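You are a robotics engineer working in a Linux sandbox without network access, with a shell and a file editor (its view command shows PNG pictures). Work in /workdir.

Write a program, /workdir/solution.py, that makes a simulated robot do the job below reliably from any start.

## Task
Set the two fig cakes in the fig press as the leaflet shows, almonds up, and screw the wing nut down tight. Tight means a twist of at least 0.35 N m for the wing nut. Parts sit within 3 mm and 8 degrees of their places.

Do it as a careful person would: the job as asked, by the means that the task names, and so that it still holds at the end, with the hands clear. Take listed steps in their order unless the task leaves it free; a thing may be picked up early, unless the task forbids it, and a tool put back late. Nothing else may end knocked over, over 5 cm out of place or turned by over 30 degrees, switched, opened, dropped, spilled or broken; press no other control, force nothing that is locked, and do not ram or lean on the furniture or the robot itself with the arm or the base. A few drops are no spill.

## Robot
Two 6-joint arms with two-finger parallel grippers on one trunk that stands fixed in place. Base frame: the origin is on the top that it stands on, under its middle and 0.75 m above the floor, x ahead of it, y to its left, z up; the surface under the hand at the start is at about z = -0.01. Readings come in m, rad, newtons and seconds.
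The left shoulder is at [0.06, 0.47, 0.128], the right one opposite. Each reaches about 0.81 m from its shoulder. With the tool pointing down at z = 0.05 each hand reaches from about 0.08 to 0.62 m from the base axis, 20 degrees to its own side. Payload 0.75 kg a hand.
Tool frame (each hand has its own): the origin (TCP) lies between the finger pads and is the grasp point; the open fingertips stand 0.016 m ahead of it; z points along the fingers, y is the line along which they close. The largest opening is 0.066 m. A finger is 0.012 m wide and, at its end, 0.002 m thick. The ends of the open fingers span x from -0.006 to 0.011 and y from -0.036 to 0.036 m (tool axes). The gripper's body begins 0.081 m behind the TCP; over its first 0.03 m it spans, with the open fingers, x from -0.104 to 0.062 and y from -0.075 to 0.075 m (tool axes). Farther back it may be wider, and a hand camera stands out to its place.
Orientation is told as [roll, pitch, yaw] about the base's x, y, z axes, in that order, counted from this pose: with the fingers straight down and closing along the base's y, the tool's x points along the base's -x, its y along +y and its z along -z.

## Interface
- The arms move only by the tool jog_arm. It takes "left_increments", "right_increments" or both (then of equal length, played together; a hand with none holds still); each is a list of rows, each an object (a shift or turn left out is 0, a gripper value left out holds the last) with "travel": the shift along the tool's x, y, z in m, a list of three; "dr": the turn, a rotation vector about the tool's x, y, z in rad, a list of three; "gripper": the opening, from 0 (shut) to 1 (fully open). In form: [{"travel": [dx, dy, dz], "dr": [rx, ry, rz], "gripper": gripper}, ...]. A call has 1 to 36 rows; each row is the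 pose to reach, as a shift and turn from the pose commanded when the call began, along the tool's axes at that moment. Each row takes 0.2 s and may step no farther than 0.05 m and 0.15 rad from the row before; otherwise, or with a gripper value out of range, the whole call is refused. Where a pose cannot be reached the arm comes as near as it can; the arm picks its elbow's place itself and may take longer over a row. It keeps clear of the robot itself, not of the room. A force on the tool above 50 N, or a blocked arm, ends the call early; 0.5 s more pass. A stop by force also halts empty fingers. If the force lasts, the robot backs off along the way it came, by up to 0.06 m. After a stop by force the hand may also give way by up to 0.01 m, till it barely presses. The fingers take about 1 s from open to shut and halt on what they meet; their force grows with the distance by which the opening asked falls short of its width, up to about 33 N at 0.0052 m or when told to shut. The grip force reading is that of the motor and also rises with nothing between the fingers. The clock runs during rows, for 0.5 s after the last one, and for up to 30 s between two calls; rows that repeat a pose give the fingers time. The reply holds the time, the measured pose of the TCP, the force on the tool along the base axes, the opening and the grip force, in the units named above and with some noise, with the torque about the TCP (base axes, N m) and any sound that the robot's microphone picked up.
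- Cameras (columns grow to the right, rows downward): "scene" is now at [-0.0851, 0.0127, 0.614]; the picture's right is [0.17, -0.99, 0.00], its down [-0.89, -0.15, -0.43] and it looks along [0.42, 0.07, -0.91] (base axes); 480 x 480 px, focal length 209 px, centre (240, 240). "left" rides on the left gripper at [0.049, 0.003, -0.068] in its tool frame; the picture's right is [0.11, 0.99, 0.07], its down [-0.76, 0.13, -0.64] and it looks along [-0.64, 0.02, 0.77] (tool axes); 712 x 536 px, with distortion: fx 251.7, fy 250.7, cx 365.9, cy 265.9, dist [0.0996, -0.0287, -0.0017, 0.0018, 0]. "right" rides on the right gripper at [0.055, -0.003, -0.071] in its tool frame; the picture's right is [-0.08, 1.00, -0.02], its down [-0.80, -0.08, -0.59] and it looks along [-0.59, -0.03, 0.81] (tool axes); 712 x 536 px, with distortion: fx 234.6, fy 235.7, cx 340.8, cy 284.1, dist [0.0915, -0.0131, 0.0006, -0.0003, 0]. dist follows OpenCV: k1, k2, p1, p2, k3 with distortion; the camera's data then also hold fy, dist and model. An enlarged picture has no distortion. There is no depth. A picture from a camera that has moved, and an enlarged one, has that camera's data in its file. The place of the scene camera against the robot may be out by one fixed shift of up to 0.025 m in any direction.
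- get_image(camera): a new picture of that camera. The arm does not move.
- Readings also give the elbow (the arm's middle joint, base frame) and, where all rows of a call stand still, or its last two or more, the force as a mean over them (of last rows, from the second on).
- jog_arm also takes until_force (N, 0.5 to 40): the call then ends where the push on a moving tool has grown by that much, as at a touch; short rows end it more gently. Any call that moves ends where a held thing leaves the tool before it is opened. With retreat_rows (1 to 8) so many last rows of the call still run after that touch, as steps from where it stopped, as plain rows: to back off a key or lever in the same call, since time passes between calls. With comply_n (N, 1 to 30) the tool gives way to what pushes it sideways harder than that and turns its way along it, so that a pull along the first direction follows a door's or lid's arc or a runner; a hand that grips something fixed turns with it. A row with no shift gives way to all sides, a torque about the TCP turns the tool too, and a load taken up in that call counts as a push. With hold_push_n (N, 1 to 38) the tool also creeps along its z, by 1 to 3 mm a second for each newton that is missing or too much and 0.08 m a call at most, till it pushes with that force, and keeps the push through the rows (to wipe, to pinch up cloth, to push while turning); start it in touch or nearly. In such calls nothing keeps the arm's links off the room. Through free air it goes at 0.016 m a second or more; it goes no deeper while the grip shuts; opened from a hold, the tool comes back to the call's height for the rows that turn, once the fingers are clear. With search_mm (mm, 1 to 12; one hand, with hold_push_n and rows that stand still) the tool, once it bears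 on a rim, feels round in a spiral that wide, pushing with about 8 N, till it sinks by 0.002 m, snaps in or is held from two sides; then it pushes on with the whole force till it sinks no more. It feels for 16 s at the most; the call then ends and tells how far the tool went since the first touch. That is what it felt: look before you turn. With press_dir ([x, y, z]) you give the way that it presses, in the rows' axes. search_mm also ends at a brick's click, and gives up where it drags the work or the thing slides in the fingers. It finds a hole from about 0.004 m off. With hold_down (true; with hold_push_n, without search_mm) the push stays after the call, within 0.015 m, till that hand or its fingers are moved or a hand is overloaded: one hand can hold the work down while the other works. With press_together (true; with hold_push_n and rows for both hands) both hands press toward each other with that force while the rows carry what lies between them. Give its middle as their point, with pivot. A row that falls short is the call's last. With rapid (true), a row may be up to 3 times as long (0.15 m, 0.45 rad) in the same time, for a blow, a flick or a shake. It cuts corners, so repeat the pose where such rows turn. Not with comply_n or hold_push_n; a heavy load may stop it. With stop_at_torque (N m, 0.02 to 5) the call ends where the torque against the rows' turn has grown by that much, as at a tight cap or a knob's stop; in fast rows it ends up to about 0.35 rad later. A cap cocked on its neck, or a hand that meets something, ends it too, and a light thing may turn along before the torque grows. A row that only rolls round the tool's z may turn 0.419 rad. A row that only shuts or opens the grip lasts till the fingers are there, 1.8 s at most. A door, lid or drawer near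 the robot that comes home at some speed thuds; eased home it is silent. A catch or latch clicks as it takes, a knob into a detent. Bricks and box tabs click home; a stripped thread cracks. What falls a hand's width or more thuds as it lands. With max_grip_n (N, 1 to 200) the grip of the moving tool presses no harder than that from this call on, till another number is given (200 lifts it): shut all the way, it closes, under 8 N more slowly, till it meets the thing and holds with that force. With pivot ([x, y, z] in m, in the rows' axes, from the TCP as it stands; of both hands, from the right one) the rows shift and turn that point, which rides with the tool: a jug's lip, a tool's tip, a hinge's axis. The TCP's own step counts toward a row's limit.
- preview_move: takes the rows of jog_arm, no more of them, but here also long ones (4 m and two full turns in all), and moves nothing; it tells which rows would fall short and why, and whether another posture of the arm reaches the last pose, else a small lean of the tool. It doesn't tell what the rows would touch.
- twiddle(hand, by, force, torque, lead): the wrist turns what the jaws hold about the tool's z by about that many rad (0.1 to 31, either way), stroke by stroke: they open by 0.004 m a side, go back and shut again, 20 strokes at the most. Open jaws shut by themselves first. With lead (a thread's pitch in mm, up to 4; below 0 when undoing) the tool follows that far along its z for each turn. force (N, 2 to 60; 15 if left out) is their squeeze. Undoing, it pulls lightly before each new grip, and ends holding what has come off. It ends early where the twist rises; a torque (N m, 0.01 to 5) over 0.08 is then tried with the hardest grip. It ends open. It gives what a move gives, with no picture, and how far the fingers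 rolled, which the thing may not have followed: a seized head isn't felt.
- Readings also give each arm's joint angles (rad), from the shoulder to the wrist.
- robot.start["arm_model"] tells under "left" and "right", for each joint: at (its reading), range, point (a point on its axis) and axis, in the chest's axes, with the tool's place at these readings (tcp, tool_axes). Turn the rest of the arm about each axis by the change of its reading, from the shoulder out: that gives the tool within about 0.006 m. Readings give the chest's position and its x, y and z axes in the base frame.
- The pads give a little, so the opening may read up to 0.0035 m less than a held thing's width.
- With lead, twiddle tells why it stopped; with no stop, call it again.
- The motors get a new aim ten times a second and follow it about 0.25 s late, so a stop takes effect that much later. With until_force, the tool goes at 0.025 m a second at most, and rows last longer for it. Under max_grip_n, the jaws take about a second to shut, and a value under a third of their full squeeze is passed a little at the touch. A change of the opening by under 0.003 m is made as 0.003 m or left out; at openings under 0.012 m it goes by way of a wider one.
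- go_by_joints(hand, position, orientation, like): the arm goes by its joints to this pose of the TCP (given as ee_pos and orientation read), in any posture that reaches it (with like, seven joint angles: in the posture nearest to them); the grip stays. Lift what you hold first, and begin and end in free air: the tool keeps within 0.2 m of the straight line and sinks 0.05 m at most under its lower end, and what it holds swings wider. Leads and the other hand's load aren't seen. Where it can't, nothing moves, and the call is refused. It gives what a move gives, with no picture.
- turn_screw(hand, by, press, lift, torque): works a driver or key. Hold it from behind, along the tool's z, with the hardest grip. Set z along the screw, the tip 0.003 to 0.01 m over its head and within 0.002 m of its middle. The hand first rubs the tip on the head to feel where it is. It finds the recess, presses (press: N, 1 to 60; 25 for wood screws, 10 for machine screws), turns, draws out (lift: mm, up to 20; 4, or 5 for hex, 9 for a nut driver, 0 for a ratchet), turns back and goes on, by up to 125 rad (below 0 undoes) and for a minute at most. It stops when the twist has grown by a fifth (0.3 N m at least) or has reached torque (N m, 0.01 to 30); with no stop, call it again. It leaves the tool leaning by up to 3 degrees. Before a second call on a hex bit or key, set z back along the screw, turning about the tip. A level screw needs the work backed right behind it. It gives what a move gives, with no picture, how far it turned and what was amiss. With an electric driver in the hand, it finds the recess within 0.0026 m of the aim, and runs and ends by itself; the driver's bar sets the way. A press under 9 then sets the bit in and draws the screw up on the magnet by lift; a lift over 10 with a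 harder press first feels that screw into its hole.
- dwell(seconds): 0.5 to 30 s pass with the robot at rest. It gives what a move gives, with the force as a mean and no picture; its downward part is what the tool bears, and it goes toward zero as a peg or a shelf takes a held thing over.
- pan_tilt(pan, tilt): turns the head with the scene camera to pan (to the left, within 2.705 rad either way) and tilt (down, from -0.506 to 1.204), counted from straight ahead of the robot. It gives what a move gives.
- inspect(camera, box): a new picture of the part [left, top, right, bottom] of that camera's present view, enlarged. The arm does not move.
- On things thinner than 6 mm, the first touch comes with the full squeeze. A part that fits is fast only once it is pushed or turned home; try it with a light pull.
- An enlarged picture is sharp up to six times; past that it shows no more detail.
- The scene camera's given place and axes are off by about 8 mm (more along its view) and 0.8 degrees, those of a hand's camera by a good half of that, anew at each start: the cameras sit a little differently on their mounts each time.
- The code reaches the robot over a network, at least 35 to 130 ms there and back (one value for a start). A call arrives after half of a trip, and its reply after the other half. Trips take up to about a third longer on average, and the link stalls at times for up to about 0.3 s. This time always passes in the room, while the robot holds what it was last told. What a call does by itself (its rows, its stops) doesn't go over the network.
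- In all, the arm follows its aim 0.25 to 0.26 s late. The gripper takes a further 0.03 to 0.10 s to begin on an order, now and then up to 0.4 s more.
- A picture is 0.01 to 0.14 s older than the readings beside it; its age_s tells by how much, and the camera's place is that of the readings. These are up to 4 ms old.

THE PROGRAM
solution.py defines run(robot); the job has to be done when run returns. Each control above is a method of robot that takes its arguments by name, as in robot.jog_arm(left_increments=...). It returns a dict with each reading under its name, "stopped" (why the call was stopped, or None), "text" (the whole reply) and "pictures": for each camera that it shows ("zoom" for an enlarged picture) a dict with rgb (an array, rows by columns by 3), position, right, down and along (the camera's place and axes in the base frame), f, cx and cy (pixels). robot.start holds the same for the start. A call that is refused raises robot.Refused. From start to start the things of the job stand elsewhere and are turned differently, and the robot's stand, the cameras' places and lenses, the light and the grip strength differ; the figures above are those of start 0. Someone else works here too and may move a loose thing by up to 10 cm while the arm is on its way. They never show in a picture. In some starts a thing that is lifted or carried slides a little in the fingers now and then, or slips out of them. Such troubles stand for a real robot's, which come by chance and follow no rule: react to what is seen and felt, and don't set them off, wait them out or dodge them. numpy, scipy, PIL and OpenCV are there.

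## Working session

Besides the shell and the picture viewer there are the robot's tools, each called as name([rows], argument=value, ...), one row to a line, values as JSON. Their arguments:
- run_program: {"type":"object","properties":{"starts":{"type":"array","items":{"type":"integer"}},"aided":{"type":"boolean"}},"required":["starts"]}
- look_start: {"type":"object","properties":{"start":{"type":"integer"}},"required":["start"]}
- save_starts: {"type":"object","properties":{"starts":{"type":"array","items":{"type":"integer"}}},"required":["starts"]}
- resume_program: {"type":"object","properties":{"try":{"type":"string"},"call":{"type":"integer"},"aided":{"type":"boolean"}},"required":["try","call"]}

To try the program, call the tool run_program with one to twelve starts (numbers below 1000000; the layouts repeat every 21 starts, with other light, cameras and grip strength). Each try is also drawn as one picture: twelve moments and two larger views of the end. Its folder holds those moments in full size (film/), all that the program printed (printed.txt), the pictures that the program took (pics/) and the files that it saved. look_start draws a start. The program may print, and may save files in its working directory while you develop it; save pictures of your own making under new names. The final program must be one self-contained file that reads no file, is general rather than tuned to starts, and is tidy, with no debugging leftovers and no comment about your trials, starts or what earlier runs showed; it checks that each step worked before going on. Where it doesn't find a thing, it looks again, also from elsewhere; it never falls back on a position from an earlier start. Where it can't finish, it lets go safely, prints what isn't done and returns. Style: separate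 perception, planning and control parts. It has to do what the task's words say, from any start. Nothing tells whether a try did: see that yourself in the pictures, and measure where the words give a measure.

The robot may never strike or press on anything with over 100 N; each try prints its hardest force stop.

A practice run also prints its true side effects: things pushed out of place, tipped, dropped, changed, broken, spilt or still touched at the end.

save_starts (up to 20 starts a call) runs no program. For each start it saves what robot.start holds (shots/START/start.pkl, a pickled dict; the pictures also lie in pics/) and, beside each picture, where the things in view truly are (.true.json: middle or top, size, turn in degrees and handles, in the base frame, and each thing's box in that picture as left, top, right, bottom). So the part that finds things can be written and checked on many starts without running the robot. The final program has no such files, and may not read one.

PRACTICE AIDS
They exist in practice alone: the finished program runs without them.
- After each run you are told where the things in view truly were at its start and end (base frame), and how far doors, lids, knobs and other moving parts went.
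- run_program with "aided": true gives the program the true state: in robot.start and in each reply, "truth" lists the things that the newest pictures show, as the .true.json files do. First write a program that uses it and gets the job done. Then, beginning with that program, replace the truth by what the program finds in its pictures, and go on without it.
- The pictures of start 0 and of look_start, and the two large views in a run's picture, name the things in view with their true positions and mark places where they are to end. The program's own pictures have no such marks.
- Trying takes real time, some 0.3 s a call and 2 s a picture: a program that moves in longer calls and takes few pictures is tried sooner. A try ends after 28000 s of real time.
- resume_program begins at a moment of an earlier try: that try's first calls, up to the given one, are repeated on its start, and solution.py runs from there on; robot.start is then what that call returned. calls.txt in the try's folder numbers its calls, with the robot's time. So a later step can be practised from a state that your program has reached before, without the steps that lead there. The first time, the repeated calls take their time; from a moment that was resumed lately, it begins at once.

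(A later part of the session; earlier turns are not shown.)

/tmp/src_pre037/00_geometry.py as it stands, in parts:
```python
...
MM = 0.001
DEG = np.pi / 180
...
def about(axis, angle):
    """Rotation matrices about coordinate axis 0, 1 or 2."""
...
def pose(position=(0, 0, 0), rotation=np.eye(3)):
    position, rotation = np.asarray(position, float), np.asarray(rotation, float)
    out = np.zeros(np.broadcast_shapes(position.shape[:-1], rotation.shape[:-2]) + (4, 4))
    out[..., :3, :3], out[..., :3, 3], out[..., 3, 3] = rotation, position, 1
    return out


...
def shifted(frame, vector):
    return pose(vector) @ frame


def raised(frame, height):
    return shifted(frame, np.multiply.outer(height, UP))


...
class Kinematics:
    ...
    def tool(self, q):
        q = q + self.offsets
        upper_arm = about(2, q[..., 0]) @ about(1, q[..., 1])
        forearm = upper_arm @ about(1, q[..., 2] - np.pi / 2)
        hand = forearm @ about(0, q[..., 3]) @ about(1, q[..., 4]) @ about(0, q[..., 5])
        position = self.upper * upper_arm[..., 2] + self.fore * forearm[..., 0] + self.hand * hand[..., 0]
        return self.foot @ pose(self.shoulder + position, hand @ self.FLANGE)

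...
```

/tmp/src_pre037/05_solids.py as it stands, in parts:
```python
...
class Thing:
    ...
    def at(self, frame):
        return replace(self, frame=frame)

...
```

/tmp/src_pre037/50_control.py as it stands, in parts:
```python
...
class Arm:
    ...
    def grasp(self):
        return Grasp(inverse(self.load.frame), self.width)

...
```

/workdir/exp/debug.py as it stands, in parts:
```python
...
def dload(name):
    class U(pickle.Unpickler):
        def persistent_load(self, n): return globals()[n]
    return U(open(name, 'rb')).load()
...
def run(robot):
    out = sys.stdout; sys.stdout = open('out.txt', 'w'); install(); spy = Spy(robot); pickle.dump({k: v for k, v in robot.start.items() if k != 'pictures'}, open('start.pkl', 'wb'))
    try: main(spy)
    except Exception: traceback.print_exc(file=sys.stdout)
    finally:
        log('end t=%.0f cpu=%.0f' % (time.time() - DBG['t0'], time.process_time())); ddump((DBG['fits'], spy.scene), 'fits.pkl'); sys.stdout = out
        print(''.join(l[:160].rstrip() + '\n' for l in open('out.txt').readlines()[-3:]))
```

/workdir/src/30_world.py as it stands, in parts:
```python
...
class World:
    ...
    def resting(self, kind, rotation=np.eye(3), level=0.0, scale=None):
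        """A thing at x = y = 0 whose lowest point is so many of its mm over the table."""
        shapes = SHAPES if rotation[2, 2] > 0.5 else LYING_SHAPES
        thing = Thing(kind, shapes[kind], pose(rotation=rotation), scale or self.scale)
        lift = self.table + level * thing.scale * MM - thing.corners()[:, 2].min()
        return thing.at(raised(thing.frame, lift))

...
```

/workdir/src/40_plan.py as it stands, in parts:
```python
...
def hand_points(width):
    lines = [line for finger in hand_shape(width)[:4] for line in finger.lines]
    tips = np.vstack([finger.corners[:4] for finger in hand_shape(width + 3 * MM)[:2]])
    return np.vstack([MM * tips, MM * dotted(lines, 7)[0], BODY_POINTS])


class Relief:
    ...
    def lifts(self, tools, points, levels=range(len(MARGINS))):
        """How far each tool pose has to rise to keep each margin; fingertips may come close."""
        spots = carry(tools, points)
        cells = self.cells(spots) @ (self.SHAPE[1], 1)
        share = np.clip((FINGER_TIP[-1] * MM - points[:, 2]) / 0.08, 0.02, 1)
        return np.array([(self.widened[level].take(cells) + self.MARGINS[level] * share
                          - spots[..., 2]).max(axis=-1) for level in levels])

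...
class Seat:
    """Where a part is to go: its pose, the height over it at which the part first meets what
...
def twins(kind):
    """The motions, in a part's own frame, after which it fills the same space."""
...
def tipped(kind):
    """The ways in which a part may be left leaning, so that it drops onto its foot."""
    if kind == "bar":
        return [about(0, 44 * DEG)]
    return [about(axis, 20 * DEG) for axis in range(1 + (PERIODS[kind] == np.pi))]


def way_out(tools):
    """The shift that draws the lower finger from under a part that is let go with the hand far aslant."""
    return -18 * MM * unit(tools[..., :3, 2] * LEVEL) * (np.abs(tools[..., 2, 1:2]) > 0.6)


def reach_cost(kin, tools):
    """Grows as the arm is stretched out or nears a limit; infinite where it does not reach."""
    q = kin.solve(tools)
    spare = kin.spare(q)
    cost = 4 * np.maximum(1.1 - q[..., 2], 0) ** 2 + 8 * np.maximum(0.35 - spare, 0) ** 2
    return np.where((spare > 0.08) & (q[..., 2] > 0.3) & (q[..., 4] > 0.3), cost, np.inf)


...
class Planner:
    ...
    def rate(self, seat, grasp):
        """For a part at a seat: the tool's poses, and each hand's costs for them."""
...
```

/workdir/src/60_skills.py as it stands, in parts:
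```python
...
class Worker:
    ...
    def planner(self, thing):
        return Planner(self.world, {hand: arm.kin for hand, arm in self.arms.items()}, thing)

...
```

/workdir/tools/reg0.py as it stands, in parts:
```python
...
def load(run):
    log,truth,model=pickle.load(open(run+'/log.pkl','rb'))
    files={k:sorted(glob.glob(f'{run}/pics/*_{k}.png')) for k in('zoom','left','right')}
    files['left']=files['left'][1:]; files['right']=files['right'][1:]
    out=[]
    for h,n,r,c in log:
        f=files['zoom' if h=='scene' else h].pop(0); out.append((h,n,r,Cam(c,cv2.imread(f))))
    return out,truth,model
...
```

```bash
cd /workdir && cat src/80_job.py; cat exp/roll2.py; tail -60 runs/044_start322/out.txt | cut -c1-220
```

```text
# ======================================================================================
# The job
# ======================================================================================

# A picture or a pose that is of no use may also show as an error of the numerical libraries.
NUMERICAL_ERRORS = (ValueError, IndexError, cv2.error)


class Job(Screwer):
    """Goes through the leaflet's steps, and looks at everything anew after each setback."""

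    SETBACKS = 30

    def __init__(self, robot):
        super().__init__(robot)
        self.tight = False

    def open_places(self):
        """The places of the press that are still to be filled, in the leaflet's order."""
        return PLACES[max(len(self.world.press) - 1, 0):] if self.world else PLACES

    def loads(self):
        return [arm.load for arm in self.arms.values() if arm.load]

    def nearest_arm(self, point):
        return self.take_turn(min(HANDS, key=lambda hand: np.linalg.norm(self.arms[hand].kin.shoulder - point)))

    def prepare(self):
        """Calibrates the arms and the cameras, and finds everything on the table."""
        self.withdraw()
        if not self.cameras.calibration:
            self.calibrate()
        whole, tiles = self.cameras.scene(), self.cameras.scene_tiles(World.AREA)
        self.world, top = World(self.cameras.calibration.table), TopView(tiles, self.cameras.calibration.table)
        self.world.find_bystanders(whole)
        self.world.find_base(top)
        for view in self.other_views(lambda: not self.world.press):
            self.world.find_base(view)
        if not self.world.press:
            raise Trouble("the press was not found")
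        self.world.survey(top)
        if self.world.missing():
            raise Trouble(f"the {self.world.missing()[0]} is not among the parts that are laid out")

    def recover(self):
        """Backs out and looks at everything anew."""
        if self.world.lost_at is None:
            self.world.lost_at = next((arm.tool[:3, 3] for arm in self.arms.values() if not arm.parked), None)
        self.withdraw()
        top = TopView(self.cameras.scene_tiles(World.AREA), self.world.table)
        self.world.keep_what_stands(top)
        self.world.find_strays(top, self.loads(), World.MERITS[0])
        for place in self.open_places()[:1]:
            if place.kind in self.world.missing() and not self.loads():
                self.look_into(place)
        for arm in self.arms.values():
            arm.mishaps += 1
            if arm.load and (arm.mishaps > 1 or self.world.missing(self.loads())):
                self.put_away(arm)
        self.hunt([top])

    def hunt(self, tops):
        """Looks for missing parts from elsewhere, and only then takes less sure finds from all the views."""
        for view in self.other_views(lambda: self.world.missing(self.loads())):
            self.world.find_strays(view, self.loads(), World.MERITS[0])
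            tops.append(view)
        for least_merit, top in itertools.product(World.MERITS[1:], tops):
            self.world.find_strays(top, self.loads(), least_merit)
        if self.world.missing(self.loads()):
            self.world.doubted.clear()

    def withdraw(self):
        for arm in self.arms.values():
            if self.world and not arm.parked:
                self.back_out(arm)
            self.park(arm)

    def look_into(self, place):
        """Looks whether a missing part has fallen into its place."""
        seat = place.seat(self.world.base)
        thing = self.world.resting(place.kind).at(seat.frame)
        arm = self.nearest_arm(thing.position)
        self.world.loose.append(thing)
        try:
            self.check(arm, thing, seat, overhead(arm.kin, thing.middle() + 0.06 * UP), least_quality=0.43)
        except Trouble:
            if thing.frame is seat.frame:
                self.world.loose.remove(thing)

    def other_views(self, needed):
        """Looks over the table with the hands' cameras, which see behind things, while that is needed."""
        for (hand, arm), posture in itertools.product(self.arms.items(), LOOKOUTS):
            if needed():
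                self.travel(self.take_turn(hand), lookout(arm.kin, *posture))
                arm.open_to(OPENING)
                yield TopView(self.with_riders(arm, self.cameras.hand_tiles(arm)), self.world.table)

    def plan_move(self, thing, seat):
        """Chooses a hand, has it look closely at the part, and plans its move toward a seat."""
        try:
            move = self.planner(thing).next_move(seat)
            arm, tool, hands = self.take_turn(move.hand), thing.frame @ move.grasp.frame, [move.hand]
        except Trouble:
            arm = self.nearest_arm(thing.position)
            tool, hands = overhead(arm.kin, thing.middle()), HANDS
        arm.open_to(OPENING)
        views = self.look(arm, thing, raised(tool, 45 * MM), 20 * MM)
        try:
            self.locate(thing, views)
            return self.planner(thing).next_move(seat, hands)
        except Trouble:
            self.world.doubt(thing)
            raise

    def fill(self, place):
        """Brings a part into a place of the press; where one hand cannot, by way of the table."""
        for _ in range(6):
            for arm in self.arms.values():
                if arm.load:
                    return self.insert(arm, place)
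            seat = place.seat(self.world.base)
            thing = choose_part(self.world, place.kind, seat)
            move = self.plan_move(thing, seat)
            arm = self.take_turn(move.hand)
            if not move.grasp.width:
                self.drag(arm, thing, move)
                continue
            self.take(arm, thing, move.grasp)
            if move.seat is not seat:
                self.set_down(arm, move.seat)
        raise Trouble(f"the {place.kind} does not get to the press")

    def finish(self):
        nut = self.world.press[-1]
        self.screw(self.nearest_arm(nut.position), nut)
        self.tight = True

    def advance(self, shaken):
        """Takes the next step; after a setback, that is a new look."""
        if not (self.world and self.world.press):
            self.prepare()
        elif shaken:
            self.recover()
        elif self.open_places():
            self.fill(self.open_places()[0])
        else:
            self.finish()

    def work(self):
        setbacks, shaken = 0, False
        while not self.tight and setbacks < self.SETBACKS:
            try:
                self.advance(shaken)
                shaken = False
            except (Trouble, *NUMERICAL_ERRORS) as trouble:
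                print(f"Setback: {trouble}.")
                setbacks, shaken = setbacks + 1, True

    def leave(self):
        """Sets down what a hand still holds, gets the hands clear, and tells how the job stands."""
        try:
            self.withdraw()
            for arm in self.arms.values():
                if arm.load:
                    self.put_away(arm)
                    self.withdraw()
        except Trouble as trouble:
            print(f"The hands may not be clear: {trouble}.")
        for place in self.open_places():
            print(f"Not done: a {place.kind} is not in the press.")
        if not self.tight:
            print("Not done: the nut is not tight.")
        elif not self.nut_is_down():
            print("Not done: the nut holds the twist, but is not seen down on the washer.")
        else:
            print("Done: the press is assembled and its nut is tight.")


def run(robot):
    job = Job(robot)
    try:
        job.work()
    finally:
        job.leave()

def bar_truth(robot, arm, tag):
    T = robot.get_image(camera=arm.hand)['truth']
    T = T if isinstance(T, list) else sum((v if isinstance(v, list) else v.get('things', []) for v in T.values() if isinstance(v, (list, dict))), [])
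    log('TRUTH', tag, [(t['centre'], t['yaw'], t['tilt'], t['foot_top_z']) for t in T if 'bar' in t['name']], 'tcp', arm.tool[:3, 3] / MM, 'z', arm.tool[:3, 2].round(2).tolist(), 'miss', arm.miss() / MM, 'F', arm.reading('force'), 'w %.1f' % (arm.width / MM))
def main(robot):
    job, _ = restore(robot, '/workdir/runs/042_start322/ck_601.pkl'); job.misses = 0
    l0 = Job.let_go
    def let_go(job, arm):
        bar_truth(robot, arm, 'down'); o0, r0 = Arm.open_to, Arm.rise
        def o1(a, w): o0(a, w); bar_truth(robot, a, 'open')
        def r1(a, h): bar_truth(robot, a, 'swept'); r0(a, h); bar_truth(robot, a, 'up')
        Arm.open_to, Arm.rise = o1, r1
        try: return l0(job, arm)
        finally: Arm.open_to, Arm.rise = o0, r0
    Job.let_go = let_go
    for i in range(6):
        seat = PLACES[6].seat(job.world.base); thing = choose_part(job.world, 'bar', seat)
        try:
            move = job.plan_move(thing, seat)
            if not on_its_side(thing.frame):
                H = HOLDS['bar']; HOLDS['bar'] = [Hold((0, 0, 13.5), 1, 20)]; G = grasps_of(thing); HOLDS['bar'] = H
                p = job.planner(thing); T = p._taking(G, [move.hand])
                move = min((p._best(G, T, p._table(s, G), s) for s in p._free_places(about(0, 52 * DEG), [thing.position], 25)), key=lambda m: m.cost); log('LAYING', move.cost)
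            arm = job.take_turn(move.hand); job.take(arm, thing, move.grasp); job.set_down(arm, move.seat)
        except Trouble: pass
        job.world.loose = [t for t in job.world.loose if t.kind != 'bar']; job.recover()
 762  recover -> scale 1.035 table -3.7 bar [379  23  10] t87 q0.66, spring [348 212  26] t0 q0.50, washer [351 252  21] t0 q0.52, nut [341 327  19] t0 q0.57, base [178  82  83] t0 q0.64
 762  next_move -> left cost 0.5 lean -91 w 0.0 to [395.9  18.2   9. ]
 764  watch q=0.54 d=[-0.7 -1.1  0.9] r=[ 0.  0. -0.]
 770  fit#15 bar q=0.45 d=[ 3.3 -0.8 -5.9] r=[-0.  -0.   0.1]
 770  fit#16 bar q=0.54 d=[ 2.5  0.1 -5.5] r=[-0.8  0.9 -0. ]
 770  fit#17 bar q=0.53 d=[ 0.6 -0.9 -0.2] r=[0.1 0.  0. ]
 770  fit#18 bar q=0.83 d=[-0.1  0.  -0.4] r=[-1.1  1.7 -0. ]
 770  next_move -> left cost 1.3 lean -10 w 20.7 to [178.3  81.7  95.5]
 770  LAYING 5.44340219832087
 773  fit#19 bar q=0.85 d=[-0.1  0.   0. ] r=[0. 0. 0.]
 787  approach ->  | 45:0.9/0.2/-2 39:1.3/1.0/3 35:1.2/-0.7/3 33:0.9/-2.8/2 29:1.0/-1.1/1 25:2.1/1.6/2 24:1.5/-1.0/1 23:1.0/-0.8/1 22:1.3/-0.9/0 21:0.6/-1.3/1 20:0.7/-0.6/3 19:0.5/0.2/2 19:0.5/0.3/1 F=[-3.6  6.   1.3]
 788  grip -> w=20.6 f=33.3
 792  rise ->  | 22:0.9/0.6/-6 26:1.4/0.9/-4 32:0.8/-3.1/-8 39:0.5/-1.7/-8 F=[ 1.9 -1.8 -7.5]
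 794   fit#20 bar q=0.89 d=[-0.4 -0.  -0.4] r=[0.  0.2 0.2]
 794   fit#21 bar q=0.89 d=[-0.4 -0.  -0.4] r=[0.1 0.2 0.2]
 794  see_load -> [(array([ 2.4,  0.1, 14.6]), array([ -0.2,  -0.6, -57.3]), 'w', 20.6)]
 797   fit#22 bar q=0.88 d=[ 0.6 -0.   0. ] r=[ 0.  -0.2  0. ]
 797   fit#23 bar q=0.88 d=[ 0.7 -0.  -0. ] r=[ 0.1 -0.2  0. ]
 797  see_load -> [(array([ 3. ,  0.1, 14.6]), array([ -0. ,  -0.6, -57.3]), 'w', 20.6)]
 803  approach ->  | 41:1.6/2.0/-3 35:1.1/4.3/1 31:0.8/1.5/1 29:1.2/-1.4/0 26:0.1/-1.2/1 F=[-0.5 -0.3  0.8]
 808  press_down -> 0.4 | 24:0.3/-1.3/0 22:0.5/0.0/2 20:0.4/-0.7/1 18:0.6/0.9/2 18:0.3/0.4/2 F=[-1.5  1.   2.2]
 809  TRUTH down [([0.386, 0.009, 0.01], 0.0, 53, [-0.004, 0.024])] tcp [386.8  18.8  18.1] z [-0.0, -0.8, -0.6] miss [ 0.2  0.1 -0.4] F [-1.5  1.   2.2] w 20.6
 811  TRUTH open [([0.386, 0.011, 0.01], 0.0, 60, [-0.004, 0.024])] tcp [386.4  19.   17.7] z [-0.0, -0.79, -0.61] miss [ 0.6 -0.1  0. ] F [-2.   2.7  1.7] w 24.6
 813  TRUTH swept [([0.386, 0.018, 0.007], 0.0, 90, [-0.004, 0.017])] tcp [387.3  34.5  19.5] z [-0.0, -0.8, -0.6] miss [-0.3  2.4 -1.7] F [ 7.4 -6.6 -5.2] w 24.6
 818  rise ->  | 18:2.4/1.7/-5 21:2.3/3.0/-7 25:1.4/1.7/-6 31:0.3/-0.4/-5 40:1.3/-0.2/-6 43:1.6/-0.5/-6 F=[ 0.7 -0.9 -6. ]
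 819  TRUTH up [([0.386, 0.018, 0.007], 0.0, 90, [-0.004, 0.017])] tcp [388.1  38.1  42.2] z [-0.0, -0.79, -0.61] miss [-1.1 -1.2  0.5] F [ 0.7 -0.9 -6. ] w 24.6
 819   recover 
 821    watch q=0.54 d=[-0.7 -1.1  1. ] r=[ 0.  0. -0.]
 838  recover -> scale 1.035 table -3.7 bar [382  16   8] t90 q0.89, spring [348 212  26] t0 q0.50, washer [351 252  21] t0 q0.52, nut [341 327  19] t0 q0.57, base [178  82  83] t0 q0.64
 838  next_move -> left cost 8.6 lean 0 w 18.6 to [384.   12.    3.4]
 840  watch q=0.53 d=[-0.7 -1.2  0.9] r=[ 0.  0. -0.]
 846  fit#24 bar q=0.69 d=[-0.8 -0.1 -2.4] r=[-0.  0.  0.]
 846  fit#25 bar q=0.81 d=[ 0.  -0.  -3.1] r=[-0.2  1.1  0. ]
 846  next_move -> left cost 8.2 lean -90 w 18.6 to [384.   12.    3.4]
 849  fit#26 bar q=0.92 d=[ 0.2 -0.3  0. ] r=[0. 0. 0.]
 860  approach ->  | 49:0.8/-0.6/-2 43:0.3/1.3/4 39:0.4/0.0/4 37:0.3/-0.9/3 33:0.7/0.3/3 29:0.9/-0.6/4 25:1.1/-0.6/3 24:1.4/-1.8/2 23:0.3/-0.7/3 20:1.3/1.5/3 F=[ 0.6 -1.8  3.1]
 861  grip -> w=18.6 f=33.4
 865  rise ->  | 23:0.3/-3.3/-4 27:2.1/-5.0/-8 33:1.4/-0.8/-5 40:1.1/-2.2/-8 F=[ 2.2 -2.5 -7.9]
 867   fit#27 bar q=0.94 d=[ 0.3  0.1 -0.1] r=[ 0.1 -0.1  0.5]
 867   fit#28 bar q=0.94 d=[ 1.1  0.1 -0.3] r=[ 0.2 -0.3  0.5]
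 867  see_load -> [(array([ 4. ,  0.1, 13.7]), array([-0.4, 57.3, -0. ]), 'w', 18.599999999999998)]
 870   fit#29 bar q=0.89 d=[ 0.5  0.  -0. ] r=[-0.  -0.3  0. ]
 870   fit#30 bar q=0.89 d=[ 1.6  0.  -0.3] r=[-0.  -0.5  0. ]
 870  see_load -> [(array([ 4.5,  0.1, 13.7]), array([-0.4, 57.3, -0. ]), 'w', 18.599999999999998)]
 870  TROUBLE the bar cannot be set down as it is held 
 870   recover 
 872    watch q=0.51 d=[-0.6 -1.2  0.7] r=[ 0.  0. -0.]
 889  recover -> scale 1.035 table -3.7 spring [348 212  26] t0 q0.50, washer [351 252  21] t0 q0.52, nut [341 327  19] t0 q0.57, base [178  80  83] t0 q0.64
 889  TROUBLE no bar was found 
Traceback (most recent call last):
  File "solution.py", line 2779, in run
    try: main(spy)
         ~~~~^^^^^
  File "solution.py", line 2801, in main
    seat = PLACES[6].seat(job.world.base); thing = choose_part(job.world, 'bar', seat)
                                                   ~~~~~~~~~~~^^^^^^^^^^^^^^^^^^^^^^^^
  File "solution.py", line 1690, in choose_part
    raise Trouble(f"no {kind} was found")
<run_path>.Trouble: no bar was found
 889  end t=435 cpu=120
```

```bash
cd /workdir && ls runs/044_start322 | head -30; cat exp/debug.py | head -120; cat /tmp/m_bar.py | head -60
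```

```text
calls.txt
ck_660.pkl
ck_743.pkl
ck_819.pkl
ck_870.pkl
f001.jpg
f002.jpg
f003.jpg
f004.jpg
f005.jpg
f006.jpg
f007.jpg
f008.jpg
f009.jpg
f010.jpg
f011.jpg
f012.jpg
f013.jpg
f014.jpg
f015.jpg
f016.jpg
f017.jpg
f018.jpg
f019.jpg
f020.jpg
f021.jpg
f022.jpg
f023.jpg
f024.jpg
f025.jpg


# ---- development harness ----
import pickle, time, sys, traceback, functools
np.set_printoptions(precision=1, suppress=True, linewidth=200)
DBG = dict(n=0, calls=0, depth=0, fits=[], t0=time.time())
def log(*a): print('%4d' % DBG['calls'], ' ' * DBG['depth'], *a, flush=True)
def dpose(a, b):
    return 'd=%s r=%s' % ((b.middle() - a.middle()) / MM, turn_vector(b.frame[:3, :3] @ a.frame[:3, :3].T) / DEG)
def ddraw(v, t, others):
    im = (255 * (v.rgb[..., ::-1] / 255.) ** 0.8).astype(np.uint8).copy()
    p, _ = t.outline(v.eye, max(1.0, t.radius() / MM / 25)); px, s = v.project(p)
    for o in list(others) + v.riders: s &= ~o.hides(p, v.eye)
    for u in px[s]: cv2.circle(im, tuple(int(x) for x in np.round(u * 16)), 18, (0, 255, 0), -1, cv2.LINE_AA, 4)
    return im
def lean_view(v):
    w = copy.copy(v); w.__dict__.pop('slopes', None); w.rgb = cv2.imencode('.jpg', v.rgb, [1, 95])[1]; return w
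def state(arm, tag):
    log(tag, 'tool', arm.tool[:3, 3] / MM, 'miss', arm.miss() / MM, 'q6 %.0f' % (arm.angles[5] / DEG), 'lag %.1f' % ((arm.aim - arm.angles)[5] / DEG), 'F', arm.reading('force'), 'T', arm.reading('wrist_torque').round(2).tolist(), 'w %.1f' % (arm.width / MM))
def nut_truth(robot, hand):
    r = robot.get_image(camera=hand); T = r['truth']
    T = T if isinstance(T, list) else sum((v if isinstance(v, list) else v.get('things', []) for v in T.values() if isinstance(v, (list, dict))), [])
    log('TRUTH', [(t['name'][-4:], t['centre'], t['yaw'], t['tilt'], t['foot_top_z']) for t in T if t['name'] in ('wing nut', 'press base', 'brass washer')])
def install():
    G = globals(); fit0 = fit
    def fit1(thing, views, freedom, others=(), **k):
        out = fit0(thing, views, freedom, others, **k)
        if views[0].size[0] > 500 and thing.kind != 'fingers' and not k:
            DBG['n'] += 1
            log('fit#%d %s q=%.2f %s' % (DBG['n'], thing.kind, out.quality, dpose(thing, out)))
            cv2.imwrite('f%03d.jpg' % DBG['n'], np.hstack([cv2.resize(ddraw(v, out, [o for o in others if o is not thing]), (712, 536)) for v in views]))
            DBG['fits'].append((DBG['n'], copy.copy(thing), [lean_view(v) for v in views], freedom, [copy.copy(o) for o in others if o is not thing], copy.copy(out)))
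        return out
    G['fit'] = fit1
    def wrap_(cls, name, before=None, after=None):
        if not hasattr(cls, name): return
        f = getattr(cls, name)
        def g(self, *a, **k):
            if before: log(name, before(self, *a, **k))
            DBG['depth'] += 1
            try: r = f(self, *a, **k)
            finally: DBG['depth'] -= 1
            if after: log(name, '->', after(self, r))
            return r
        setattr(cls, name, g)
    TR = []
    def trace(self, r):
        s = ' '.join('%.0f:%.1f/%.1f/%.0f' % t for t in TR); TR.clear(); return '%s | %s F=%s' % ('' if r is None else np.round(r / MM, 1), s, self.reading('force'))
    s0 = Arm.slide
    def s1(self, *a, **k):
        s0(self, *a, **k); m = self.miss() / MM; TR.append((self.goal[2, 3] / MM, np.hypot(*m[:2]), -m[2], self.reading('force')[2]))
    Arm.slide = s1
    for n in ('approach', 'press_down', 'rise', 'wiggle'): wrap_(Arm, n, None, trace)
    wrap_(Calibration, 'polish', None, lambda s, r: '%s %s %s' % ([len(s.matches[i][0]) if i in s.matches else 0 for i in range(len(s.shots))], *[s._arm_errors(h)[:6] / DEG for h in HANDS]))
    wrap_(Arm, 'twist', None, lambda a, r: 'z %.1f miss %s q6 %.0f Fz %.0f Tz %.2f w %.1f' % (a.tool[2, 3] / MM, a.miss() / MM, a.angles[5] / DEG, a.reading('force')[2], a.reading('wrist_torque')[2], a.width / MM))
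    wrap_(Arm, 'grip', None, lambda s, r: 'w=%.1f f=%s' % (s.width / MM, s.reading('finger_force')))
    wrap_(Planner, 'next_move', None, lambda s, m: '%s cost %.1f lean %.0f w %.1f to %s' % (m.hand, m.cost, np.degrees(np.arccos(-m.grasp.frame[2, 2])) * np.sign(m.grasp.frame[2, 0]), m.grasp.width / MM, m.seat.frame[:3, 3] / MM))
    wrap_(Job, 'fill', lambda s, p: '======== %s %s  t=%.0f cpu=%.0f' % (p.kind, p.x, time.time() - DBG['t0'], time.process_time()) + checkpoint(s, '%d' % DBG['calls']))
    wrap_(Job, 'finish', lambda s: checkpoint(s, '%d' % DBG['calls']), lambda s, r: 'nut at %s over washer %.1f' % (s.world.base.inward(s.world.press[-1].position), (s.world.press[-1].position - s.world.press[-2].middle())[2] / MM))
    wrap_(Job, 'recover', lambda s: checkpoint(s, '%d' % DBG['calls']))
    p0 = World._seen_again
    def p1(top, thing, others):
        r = p0(top, thing, others)
        if thing.kind == 'base' and len(top.views) == 1: log('watch q=%.2f %s' % (r.quality, dpose(thing, r)))
        return r
    World._seen_again = staticmethod(p1)
    wrap_(Job, 'press_yaw', None, lambda s, r: '%.1f' % (r / DEG))
    wrap_(Job, 'tighten', None, lambda s, r: r)
    wrap_(Arm, 'push_down', lambda a, f: 'Tz %.2f Fz %.0f' % (a.reading('wrist_torque')[2], a.reading('force')[2]), lambda a, r: 'Tz %.2f Fz %.0f miss %s' % (a.reading('wrist_torque')[2], a.reading('force')[2], a.miss() / MM))
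    h0 = Seat.holds
    def h1(s, t):
        e = inverse(s.frame) @ t.frame; r = h0(s, t)
        log('holds', t.kind, r, (t.middle() - t.at(s.frame).middle()) / MM, 'tilt %.1f spin %.1f' % (tilt_of(e) / DEG, wrap(yaw_of(e), np.pi) / DEG)); return r
    Seat.holds = h1
    def t1(s, *a): Exception.__init__(s, *a); log('TROUBLE', *a, ' '.join('%.0f:%.1f/%.1f/%.0f' % t for t in TR[-12:])); TR.clear()
    Trouble.__init__ = t1
    wrap_(Job, 'see_load', None, lambda s, r: [(a.load.middle() / MM, a.load.frame[:3, 2] / DEG, 'w', a.width / MM) for a in s.arms.values() if a.load])
    wrap_(Job, 'aim_at_seat', None, lambda s, r: r.frame[:3, 3] / MM)
    for n in ('prepare', 'recover'):
        wrap_(Job, n, None, lambda s, r: 'scale %.3f table %.1f ' % (s.world.scale, s.world.table / MM) + ', '.join('%s %s t%.0f q%.2f' % (t.kind, np.round(t.middle() / MM).astype(int), tilt_of(t.frame) / DEG, t.quality) for t in (s.world.things[3:] if DBG["calls"] < 135 else s.world.loose[::-1] + s.world.press[:1])))
def checkpoint(job, name, extra=None):
    j = copy.copy(job); j.arms = {h: copy.copy(a) for h, a in job.arms.items()}; j.cameras = copy.copy(job.cameras); j.cameras.robot = None
    for a in j.arms.values(): a.robot = None
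    c = j.cameras.calibration = copy.copy(job.cameras.calibration); c.shots = c.matches = c.reference = None
    c.top = View(dict(job.cameras.lenses['scene'], rgb=np.zeros((2, 2, 3))), c.top.frame)
    import io
    class P(pickle.Pickler):
        def persistent_id(self, o): return o.__name__ if isinstance(o, type) and globals().get(o.__name__) is o else None
    with open('ck_%s.pkl' % name, 'wb') as f: P(f).dump((j, [e for e in extra or () if not isinstance(e, Arm)], DBG['calls']))
    return ''
def ddump(o, name):
    class P(pickle.Pickler):
        def persistent_id(self, o): return o.__name__ if isinstance(o, type) and globals().get(o.__name__) is o else None
    with open(name, 'wb') as f: P(f).dump(o)
def dload(name):
    class U(pickle.Unpickler):
        def persistent_load(self, n): return globals()[n]
    return U(open(name, 'rb')).load()
def restore(robot, name):
    job, extra, DBG['calls'] = dload(name); job.cameras.robot = robot
    for a in job.arms.values(): a.robot = robot
    return job, extra
class Spy:
    def __init__(self, robot): self.r = robot; self.start = robot.start; self.Refused = robot.Refused; self.scene = []
    def __getattr__(self, n):
        def f(**k):
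            DBG['calls'] += 1; r = getattr(self.r, n)(**k)
            if k.get('camera') == 'scene':
                for p in r['pictures'].values(): self.scene.append((DBG['calls'], dict(p, rgb=cv2.imencode('.jpg', np.ascontiguousarray(p['rgb'], dtype=np.uint8), [1, 96])[1])))
            odd = {key: v for key, v in r.items() if v and ('sound' in key or 'heard' in key or key == 'stopped' or 'short' in key)}
            odd.update({'text': l for l in r['text'].split('\n') if n != 'get_image' and n != 'inspect' and not l.startswith(('left', 'right', 'chest', 'head', 'clock', 'stopped'))})
            if odd: log('!!', n, odd)
            return r
        return f
Job.SETBACKS = 10
def main(robot): run_plain(robot)
run_plain = run
def run(robot):
    out = sys.stdout; sys.stdout = open('out.txt', 'w'); install(); spy = Spy(robot); pickle.dump({k: v for k, v in robot.start.items() if k != 'pictures'}, open('start.pkl', 'wb'))
    try: main(spy)
__name__='x'
exec(open('/workdir/tools/mock.py').read())
def extra_for(n,mode):
    def extra(job):
        f0=job.fill; done=[]
        def fill(place):
            if place.kind=='spring': raise SystemError
            if place.kind!='bar':
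                t=choose_part(job.world,place.kind,place.seat(job.world.base)); job.world.loose.remove(t); t.frame=place.seat(job.world.base).frame; job.world.press.append(t); return
            if not done:
                done.append(1); b=[t for t in job.world.loose if t.kind=='bar'][0]
                m=job.world.resting('bar',about(0,np.pi/2))
                if mode:
                    pl=list(job.planner(b)._free_places(about(0,np.pi/2),[job.world.base.position],8))[mode]; b.frame=pl.frame
                else: b.frame=pose(b.position*LEVEL,about(2,yaw_of(b.frame)))@m.frame
            f0(place)
        job.fill=fill; Job.SETBACKS=2
    return extra
nm=Planner.next_move
def nm1(s,*a):
    t=time.process_time(); m=nm(s,*a); print('   ',m.hand,'cost %.1f w %.0f tilt %.0f'%(m.cost,m.grasp.width/MM,tilt_of(m.seat.frame)/DEG),m.seat.frame[:3,3]/MM,'cpu %.0f'%(time.process_time()-t)); return m
Planner.next_move=nm1
for a in sys.argv[1:]:
    n,mode=map(int,a.split(':'))
    try: dry(n,extra_for(n,mode))
    except Exception: print(n,traceback.format_exc(-3))
```

```bash
cd /workdir && cat src/50_control.py src/45_leaflet.py
```

```text
# ======================================================================================
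# Control: one arm
# ======================================================================================

class Arm:
    """Moves one arm to true poses, making up for its errors, its sag and its friction.

    Each joint is aimed past its wanted angle by its sag and, in the way that it moves, its
    friction. What error the readings still show is trimmed out: in height by the whole arm,
    sideways by the wrist alone, whose joints stick least.
    """

    MOST_ROWS = 36
    STIFFNESS = np.array([43, 265, 227, 10, 37, 10])  # N m per rad

    def __init__(self, robot, hand):
        self.robot, self.hand = robot, hand
        self.told = self.kin = Kinematics(robot.start["arm_model"][hand], robot.start["chest position"])
        self.load, self.held_width, self.mishaps = None, 0.0, 0
        self.parked = False
        self.last_heights = 0.0, 0.0
        self._read(robot.start)
        self._start_afresh()

    def _read(self, reply):
        self.reply = reply
        rotation = Rotation.from_euler("xyz", self.reading("orientation")).as_matrix() @ TOOL_DOWN
        self.angles = self.told.solve(pose(self.reading("ee_pos"), rotation))

    def _start_afresh(self):
        """Takes it that the robot holds the arm where it stands, as it does after a stop."""
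        self.wanted = self.angles
        self.way, self.wrist_trim, self.height_trim, self.push = np.zeros(6), np.zeros(6), 0.0, 0.0
        self.aim = self._aim_for(self.angles)

    def reading(self, name):
        return np.array(self.reply[f"{self.hand}_{name}"])

    @property
    def tool(self):
        return self.kin.tool(self.angles)

    @property
    def goal(self):
        """The true pose that the tool was last sent to."""
        return self.kin.tool(self.wanted)

    @property
    def width(self):
        return float(self.reading("grip_width"))

    def hold(self, load):
        """Takes note of a thing in the fingers, given in the tool's frame."""
        self.load, self.held_width, self.mishaps = load, self.width, 0

    def grasp(self):
        return Grasp(inverse(self.load.frame), self.width)

    def _check_load(self):
        if self.load and self.width < 0.5 * self.held_width:
            lost, self.load = self.load, None
            raise Trouble(f"the {lost.kind} slipped out of the {self.hand} hand")

    def riders(self):
        """The hand and its load, in the tool's frame."""
        return [Thing("hand", hand_shape(self.width), pose())] + [self.load] * (self.load is not None)

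    def points(self):
        """Points all over the hand and its load, in the tool's frame."""
        return np.vstack([hand_points(self.width)] + [
            load.outward(skin(load.solids, 12) / MM) for load in self.riders()[1:]])

    def _aim_for(self, wanted):
        self.way = np.clip(self.way + (wanted - self.wanted) / 0.002, -1, 1)
        self.wanted = wanted
        tool = self.told.tool(wanted)
        lever = np.linalg.norm((tool[:3, 3] - 0.15 * tool[:3, 2] - self.told.shoulder)[:2])
        sag = np.array([0, -38 * lever, -10, 0, 0, 0]) * 1e-3
        friction = np.array([2, 26 * lever, 5, 0.5, 1.5, 1.5]) * 1e-3
        trimmed = self.told.solve(raised(tool, self.height_trim))
        trimmed = wanted if np.isnan(trimmed).any() else trimmed
        sinks = (tool[2, 3] - self.told.tool(wanted + 1e-4 * np.eye(6))[:, 2, 3]) / 1e-4
        return trimmed + sag + self.way * friction + self.wrist_trim + self.push * sinks / self.STIFFNESS

    def _call(self, control, **arguments):
        try:
            self._read(getattr(self.robot, control)(**arguments))
        except self.robot.Refused as refusal:
            raise Trouble(f"the {self.hand} arm refused: {refusal}") from refusal

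    def _jog(self, rows, **options):
        self._call("jog_arm", **{f"{self.hand}_increments": rows}, **options)

    def play(self, path, push=None, **options):
        """Runs through joint angles, one to a row; tells why the call was stopped, if it was.

        From the first rows on, and until another is given, the tool bears down with the force `push`.
        """
        begin, self.parked, aims = inverse(self.told.tool(self.aim)), False, []
        for wanted in path:
            self.push += 0 if push is None else np.clip(push - self.push, -7, 7)
            aims.append(self._aim_for(wanted))
        self._jog([{"travel": step[:3, 3].tolist(), "dr": turn_vector(step[:3, :3]).tolist()}
                   for step in begin @ self.told.tool(np.array(aims))], **options)
        self.aim = aims[-1]
        stopped = "a pose was out of reach" if "out of reach" in self.reply["text"] else self.reply["stopped"]
        if stopped:
            self._start_afresh()
        self._check_load()
        return stopped

    def jump(self, target):
        """Goes through free air by the robot's own planner; after that the aim is known exactly."""
        self._start_afresh()
        self.aim = self._aim_for(self.kin.solve(target))
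        told = self.told.tool(self.aim)
        orientation = Rotation.from_matrix(told[:3, :3] @ TOOL_DOWN).as_euler("xyz")
        self._call("go_by_joints", hand=self.hand, position=told[:3, 3].tolist(),
                   orientation=orientation.tolist())

    def follow(self, path, pace=0.03):
        """Goes along a list of joint angles, easing in and out; pace is the longest row."""
        self.last_heights = self.goal[2, 3], self.tool[2, 3]
        path = np.vstack([self.wanted, path])
        tools = self.kin.tool(path)
        steps = inverse(tools[:-1]) @ tools[1:]
        effort = np.maximum(np.linalg.norm(steps[:, :3, 3], axis=1) / pace,
                            np.linalg.norm(turn_vector(steps[:, :3, :3]), axis=1) / 0.11)
        along = np.concatenate([[0], np.cumsum(effort + 1e-9)])
        calls = int(along[-1] // (self.MOST_ROWS - 4)) + 1
        for begin, end in itertools.pairwise(np.linspace(0, along[-1], calls + 1)):
            count = int(np.ceil(end - begin + min(2, end - begin)))
            speed = np.minimum(np.minimum(np.arange(count), np.arange(count)[::-1]) + 1, 3)
            marks = begin + (end - begin) * np.cumsum(speed) / speed.sum()
            stopped = self.play(np.stack([np.interp(marks, along, column) for column in path.T], axis=1))
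            if stopped or np.linalg.norm(self.miss()) > 25 * MM:
                self.give_way()
                if np.linalg.norm(self.miss()) > 20 * MM:
                    self._start_afresh()
                raise Trouble(f"the {self.hand} arm was stopped: {stopped or 'it fell short'}")

    def swing(self, target):
        """Turns all joints evenly until the tool is at a pose."""
        self.follow(np.linspace(self.wanted, self.kin.solve(target), 13)[1:], pace=0.035)

    def slide(self, target, pace=0.012):
        """Goes straight to a pose."""
        step = inverse(self.goal) @ target
        shares = np.linspace(0, 1, 13)[1:, None]
        turns = Rotation.from_rotvec(shares * turn_vector(step[:3, :3])).as_matrix()
        path = self.kin.solve(self.goal @ pose(shares * step[:3, 3], turns))
        if self.kin.spare(path).min() < 0:
            raise Trouble(f"the {self.hand} arm does not reach")
        self.follow(path, pace)

    def miss(self):
        return self.goal[:3, 3] - self.tool[:3, 3]

    def held_up(self):
        """Whether something keeps the tool from sinking; friction alone shows as a smaller force."""
        lag = -self.miss()[2]
        return lag > 7 * MM or (lag > 2 * MM and self.reading("force")[2] > 8)

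    def trim(self, sideways=0.7, upward=0.7):
        """Takes a share of the present miss into the aim of the moves to come.

        A tool that has run ahead in height, and only waits for its goal, needs no trim.
        """
        sent, gone = self.goal[2, 3] - self.last_heights[0], self.tool[2, 3] - self.last_heights[1]
        if abs(gone) < 0.5 * MM and self.miss()[2] * sent < 0:
            upward = 0.0
        swings = (self.kin.tool(self.angles + 1e-4 * np.eye(6)[3:5])[:, :3, 3] - self.tool[:3, 3]) / 1e-4
        change = np.linalg.solve(np.vstack([swings, UP]).T, self.miss() * (sideways, sideways, upward))
        self.wrist_trim[3:5] = np.clip(self.wrist_trim[3:5] + change[:2], -0.03, 0.03)
        self.height_trim = np.clip(self.height_trim + change[2], -15 * MM, 15 * MM)

    def approach(self, target, free, within=0.5 * MM):
        """Comes down to a pose in ever shorter steps, trimming after each.

        Above the height `free` over the pose nothing can be in the way; below, it feels for that.
        """
        gap = max(self.goal[2, 3] - target[2, 3], free + 10 * MM)
        self.slide(raised(target, gap))
        for _ in range(60):
            guarded = gap <= free + 1e-6
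            aligned = np.linalg.norm(self.miss()[:2]) < within
            if not guarded:
                gap = max(free, gap - np.clip((gap - free) / 2, 4 * MM, 25 * MM))
            else:
                gap = max(0, gap - (4 * MM if aligned or gap > 7 * MM else 1 * MM))
            self.slide(raised(target, gap))
            if guarded and self.held_up():
                raise Trouble(f"something is in the way of the {self.hand} hand")
            self.trim()
            if gap == 0:
                return

    def press_down(self, target, gentle=0.0):
        """Sinks toward a pose until it is there or is held up; tells how high over it the tool is."""
        start = self.goal[2, 3] - target[2, 3]
        gap = start
        while gap > 0:
            gap = max(0, gap - (2 * MM if start - gap < gentle else 4 * MM))
            self.slide(raised(target, gap))
            if self.held_up():
                break
            self.trim(sideways=0.4, upward=0.3 * (self.reading("force")[2] < 5))
        return self.tool[2, 3] - target[2, 3]

    def rise(self, height):
        """Goes straight up, in short steps at first."""
        start = self.goal
        for gap in (*[gap for gap in np.array([3, 7, 13, 22, 35, 50]) * MM if gap < height], height):
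            self.slide(raised(start, gap))
            self.trim(sideways=0.5, upward=0.3)

    def settle(self, target):
        """Makes a small move, and trims until the tool stands there."""
        for _ in range(4):
            self.slide(target)
            if np.linalg.norm(self.miss() * (1, 1, 0.5)) < 0.6 * MM:
                break
            self.trim(upward=0.5)

    def twist(self, angle, advance=0.0, **options):
        """Turns the tool about its z, while it advances along it; tells whether it was stopped."""
        shares = np.linspace(0, 1, int(abs(angle) / 0.125) + 2)[1:]
        steps = pose(np.outer(shares, advance * UP), about(2, shares * angle))
        return bool(self.play(self.kin.solve(self.goal @ steps), **options))

    def give_way(self):
        """Stops straining: the place where the arm stands becomes its goal."""
        rows = int(np.abs(self.angles - self.wanted).sum() / 0.05) + 1
        self.play(np.linspace(self.wanted, self.angles, rows + 1)[1:self.MOST_ROWS])

    def push_down(self, force):
        """Bears down with a force from now on, and with none sideways."""
        if self.play([self.wanted] * 4, push=force):
            raise Trouble(f"the {self.hand} arm was stopped")

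    def rest(self, seconds=0.5):
        self._call("dwell", seconds=seconds)
        self._check_load()

    def open_to(self, width):
        self._jog([{"gripper": float(np.clip(width / OPENING, 0, 1))}] * 2)
        self.load = None

    def grip(self, force):
        self._jog([{"gripper": 0.0}] * 4, max_grip_n=force)


def overhead(kin, point):
    """An upright tool pose at a point, with the camera looking away from the shoulder."""
    return pose(point, about(2, np.arctan2(*(point - kin.shoulder)[1::-1])) @ TOOL_DOWN)


def lookout(kin, bearing, distance, spin, lean=0, roll=0):
    """A tool pose high over the table: its bearing from the shoulder toward the middle (degrees),
    its distance (m), and the tool's turn, lean and roll (degrees)."""
    side = np.sign(kin.shoulder[1])
    facing = about(2, -side * bearing * DEG)
    leaning = about(2, side * spin * DEG) @ about(0, side * roll * DEG) @ about(1, -lean * DEG)
    return pose(kin.shoulder * LEVEL + facing @ (distance, 0, 0.24), facing @ leaning @ TOOL_DOWN)


CALIBRATION_POSTURES = [(65, 0.3, 0, -20, 0), (75, 0.46, 0, 0, 0), (55, 0.42, 70, -10, -10),
                        (75, 0.36, 150, 0, 0), (60, 0.22, 60, 10, -15), (80, 0.25, -40, 20, 15),
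                        (55, 0.34, -90, -20, 0), (70, 0.47, -160, -20, 0), (70, 0.5, -60, 5, 15)]
LOOKOUTS = [(52, 0.48, -100), (28, 0.42, -130), (62, 0.42, 40)]


@dataclass
class Place:
    """A place in the press: the part, its x on the base and its height there, the height at which
    the part first meets what guides it, and how far it may drop into the place (all in mm)."""

    kind: str
    x: float
    height: float
    entry: float
    drop: float = 0

    def seat(self, base):
        size = base.scale * MM
        return Seat(base.frame @ pose((self.x * size, 0, self.height * size)),
                    (self.entry - self.height) * size, self.drop * size, plumb=self.kind == "nut")


# The places in the leaflet's order. The nut's is where its thread takes.
PLACES = [*[Place("mould", x, PLATE_TOP, BOSS_TOP) for x in BOSS_X * SIDES],
          *[Place("cake", x, BOSS_TOP, 76, drop=34) for x in BOSS_X * SIDES],
          *[Place("follower", x, 62, 76) for x in BOSS_X * SIDES],
          Place("bar", 0, 96, STUD_TOP), Place("spring", 0, BAR_TOP, STUD_TOP, drop=15),
          Place("washer", 0, 144, STUD_TOP, drop=10), Place("nut", 0, 156.3, STUD_TOP)]
PITCH = 1.25 * MM


def choose_part(world, kind, seat):
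    """The loose part for a seat: one that has stuck over it, or else the one on its side."""
    side = np.sign(seat.frame[1, 3] - world.base.position[1])
    parts = [thing for thing in world.loose if thing.kind == kind]
    if not parts:
        raise Trouble(f"no {kind} was found")
    return max(parts, key=lambda thing: (np.linalg.norm((thing.middle() - seat.frame[:3, 3])[:2]) < 0.06,
                                         side * thing.position[1]))
```

```bash
cd /workdir && cat tools/load.py; cat > /tmp/why.py <<'EOF'
import subprocess
subprocess.run('cat src/*.py exp/debug.py > /tmp/dbg_sol.py', shell=True)
exec(open('/tmp/dbg_sol.py').read())
job,_,_=dload('runs/044_start322/ck_870.pkl')
arm=job.arms['left']
print(arm.load.frame, arm.width)
bar=arm.load.at(arm.tool@arm.load.frame)
p=job.planner(bar)
m=job.world.resting('bar',tipped('bar')[0])
for yaw in (0,180):
    seat=Seat(pose((0.384,0.012,0),about(2,yaw*DEG))@m.frame,drop=3*MM)
    g=arm.grasp()
    pl=job.planner(arm.load.at(seat.frame))
    tools=seat.frame@pl.twins@g.frame
    print('lean',np.degrees(np.arccos(-tools[:,2,2])))
    print('reach',reach_cost(arm.kin,tools),reach_cost(arm.kin,raised(tools,0.035)))
    print('lifts',pl.relief.lifts(tools,hand_points(g.opening)).T/MM)
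    print('lifts out',pl.relief.lifts(shifted(tools,way_out(tools)),hand_points(g.opening)).T/MM)
    print('lifts 4',pl.relief.lifts(tools,hand_points(g.width+4*MM)).T/MM)
    print(pl.rate(seat,g)[1])
EOF
OMP_NUM_THREADS=1 python3 /tmp/why.py
```

```text
"""exec the current sources + debug harness in this namespace"""
import glob
for f in sorted(glob.glob('/workdir/src/*.py')) + ['/workdir/exp/debug.py']:
    exec(compile(open(f).read(), f, 'exec'), globals())
def unlean(v):
    if v.rgb.ndim != 3: v.rgb = cv2.imdecode(v.rgb, 1)
    return v
def fits_of(run):
    fits, scene = dload('/workdir/runs/%s/fits.pkl' % run)
    return {f[0]: (f[1], [unlean(v) for v in f[2]], *f[3:]) for f in fits}, [(n, dict(p, rgb=cv2.imdecode(p['rgb'], 1))) for n, p in scene]
import json, os
def pic(f):
    d = json.load(open(f[:-4] + '.json')); d['rgb'] = cv2.imread(f)[..., ::-1]; return d
def calib_inputs(run):
    """scene view, tiles, and for each hand (angles, view) of the calibration, from a run's pictures"""
    n = int(run.split('start')[1]); P = sorted(glob.glob('/workdir/runs/%s/pics/*.png' % run), key=lambda f: int(os.path.basename(f).split('_')[0]))
    f = '/workdir/runs/%s/start.pkl' % run
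    st = pickle.load(open(f if os.path.exists(f) else '/workdir/shots/%d/start.pkl' % n, 'rb'))
    kin = {h: Kinematics(st['arm_model'][h], st['chest position']) for h in HANDS}
    first = [i for i, f in enumerate(P) if f.endswith('left.png')][1]
    tiles = [View(pic(f)) for f in P[:first] if 'zoom' in f]; whole = View(pic([f for f in P if 'scene' in f][1])); shots = []
    for h in HANDS:
        tool = pose(st[h + '_ee_pos'], Rotation.from_euler('xyz', st[h + '_orientation']).as_matrix() @ TOOL_DOWN)
        views = [View(pic(f)) for f in P if f.endswith(h + '.png')]; mount = inverse(tool) @ views[0].told
        shots += [(h, kin[h].solve(v.told @ inverse(mount)), v) for v in views[1:]]
    return kin, whole, tiles, shots
def calibrated(run):
    """calibration, whole view and tiles of a run (cached)"""
    kin, whole, tiles, shots = calib_inputs(run); f = '/workdir/runs/%s/cal.pkl' % run
    if not os.path.exists(f):
        c = Calibration(kin, tiles)
        for h in HANDS: c.add(h, [s[1:] for s in shots if s[0] == h][:9])
        c.polish(); pickle.dump((c.scene_camera, c.table), open(f, 'wb'))
    cam, table = pickle.load(open(f, 'rb'))
    for v in [whole] + tiles: v.frame = cam
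    return table, whole, tiles
def show_top(top, things, name, lo, hi, zoom=2):
    a, b = [((np.array(p) - top.CORNER) / MM).astype(int) for p in (lo, hi)]
    im = cv2.resize(top.rgb[a[0]:b[0], a[1]:b[1], ::-1], None, fx=zoom, fy=zoom, interpolation=cv2.INTER_CUBIC); eye = top.frame[:3, 3]
    for t in things:
        p = t.outline(eye, 3.0)[0]; p = eye + (p - eye) * (eye[2] - top.height) / (eye[2] - p[:, 2:])
        for u in ((p[:, :2] - top.CORNER) / MM - a + .5) * zoom - .5: cv2.circle(im, (int(u[1]), int(u[0])), 1, (0, 255, 0), -1)
    cv2.imwrite(name, im[::-1, ::-1])
def recover_inputs(run, call):
    """job at a recover checkpoint and the top view that it then took"""
    job, _, _ = dload('/workdir/runs/%s/ck_%d.pkl' % (run, call)); scene = [(n, p) for n, p in fits_of(run)[1] if n > call]
    k = next((i for i in range(1, len(scene)) if scene[i][0] > scene[i - 1][0] + 1), len(scene))
    return job, TopView([View(p, job.cameras.calibration.scene_camera) for _, p in scene[:k]], job.world.table)
def brief(t): return '%s %s t%.0f q%.2f' % (t.kind, np.round(t.middle() / MM).astype(int), tilt_of(t.frame) / DEG, t.quality)
def first_top(run, job):
    scene = fits_of(run)[1]; k = next((i for i in range(1, len(scene)) if scene[i][0] > scene[i - 1][0] + 1), len(scene))
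    return TopView([View(p, job.cameras.calibration.scene_camera) for _, p in scene[1:k]], job.world.table)
[[ 1.  -0.2 -0.   0. ]
 [ 0.  -0.   1.  -0. ]
 [-0.2 -1.  -0.   0. ]
 [ 0.   0.   0.   1. ]] 0.0186
lean [ 46.8 133.2 133.2  46.8]
reach [inf inf inf  0.] [inf inf inf  0.]
lifts [[  0.5   0.6   0.7   2.1  10.1]
 [186.6 189.6 193.6 198.6 206.6]
 [186.6 189.6 193.6 198.6 206.6]
 [  0.4   0.4   0.5   2.   10. ]]
lifts out [[  0.5   0.6   0.7   2.1  16.3]
 [186.6 189.6 193.6 198.6 206.6]
 [186.6 189.6 193.6 198.6 206.6]
 [  0.4   0.4   0.5   2.5  18.2]]
lifts 4 [[ -2.3  -2.3  -2.2   2.1  10.1]
 [186.6 189.6 193.6 198.6 206.6]
 [186.6 189.6 193.6 198.6 206.6]
 [ -2.5  -2.4  -2.4   2.   10. ]]
[[inf inf inf 2.5]
 [inf inf inf inf]]
lean [ 46.8 133.2 133.2  46.8]
reach [inf inf inf inf] [inf inf inf inf]
lifts [[  0.5   0.6   0.7   2.1  10.1]
 [190.7 193.7 199.2 204.2 214.9]
 [194.9 197.9 204.2 216.2 234.2]
 [  0.4   0.4   0.5   2.   10. ]]
lifts out [[  0.5   0.6   0.7   2.1  10.1]
 [186.6 191.4 197.7 204.2 214.1]
 [208.5 212.2 222.2 233.2 251.5]
 [  0.4   0.4   0.5   2.   10. ]]
lifts 4 [[ -2.3  -2.3  -2.2   2.1  10.1]
 [190.7 193.7 199.2 204.2 214.9]
 [194.9 197.9 204.2 216.2 234.2]
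 [ -2.5  -2.4  -2.4   2.   10. ]]
[[inf inf inf inf]
 [2.5 inf inf inf]]
```

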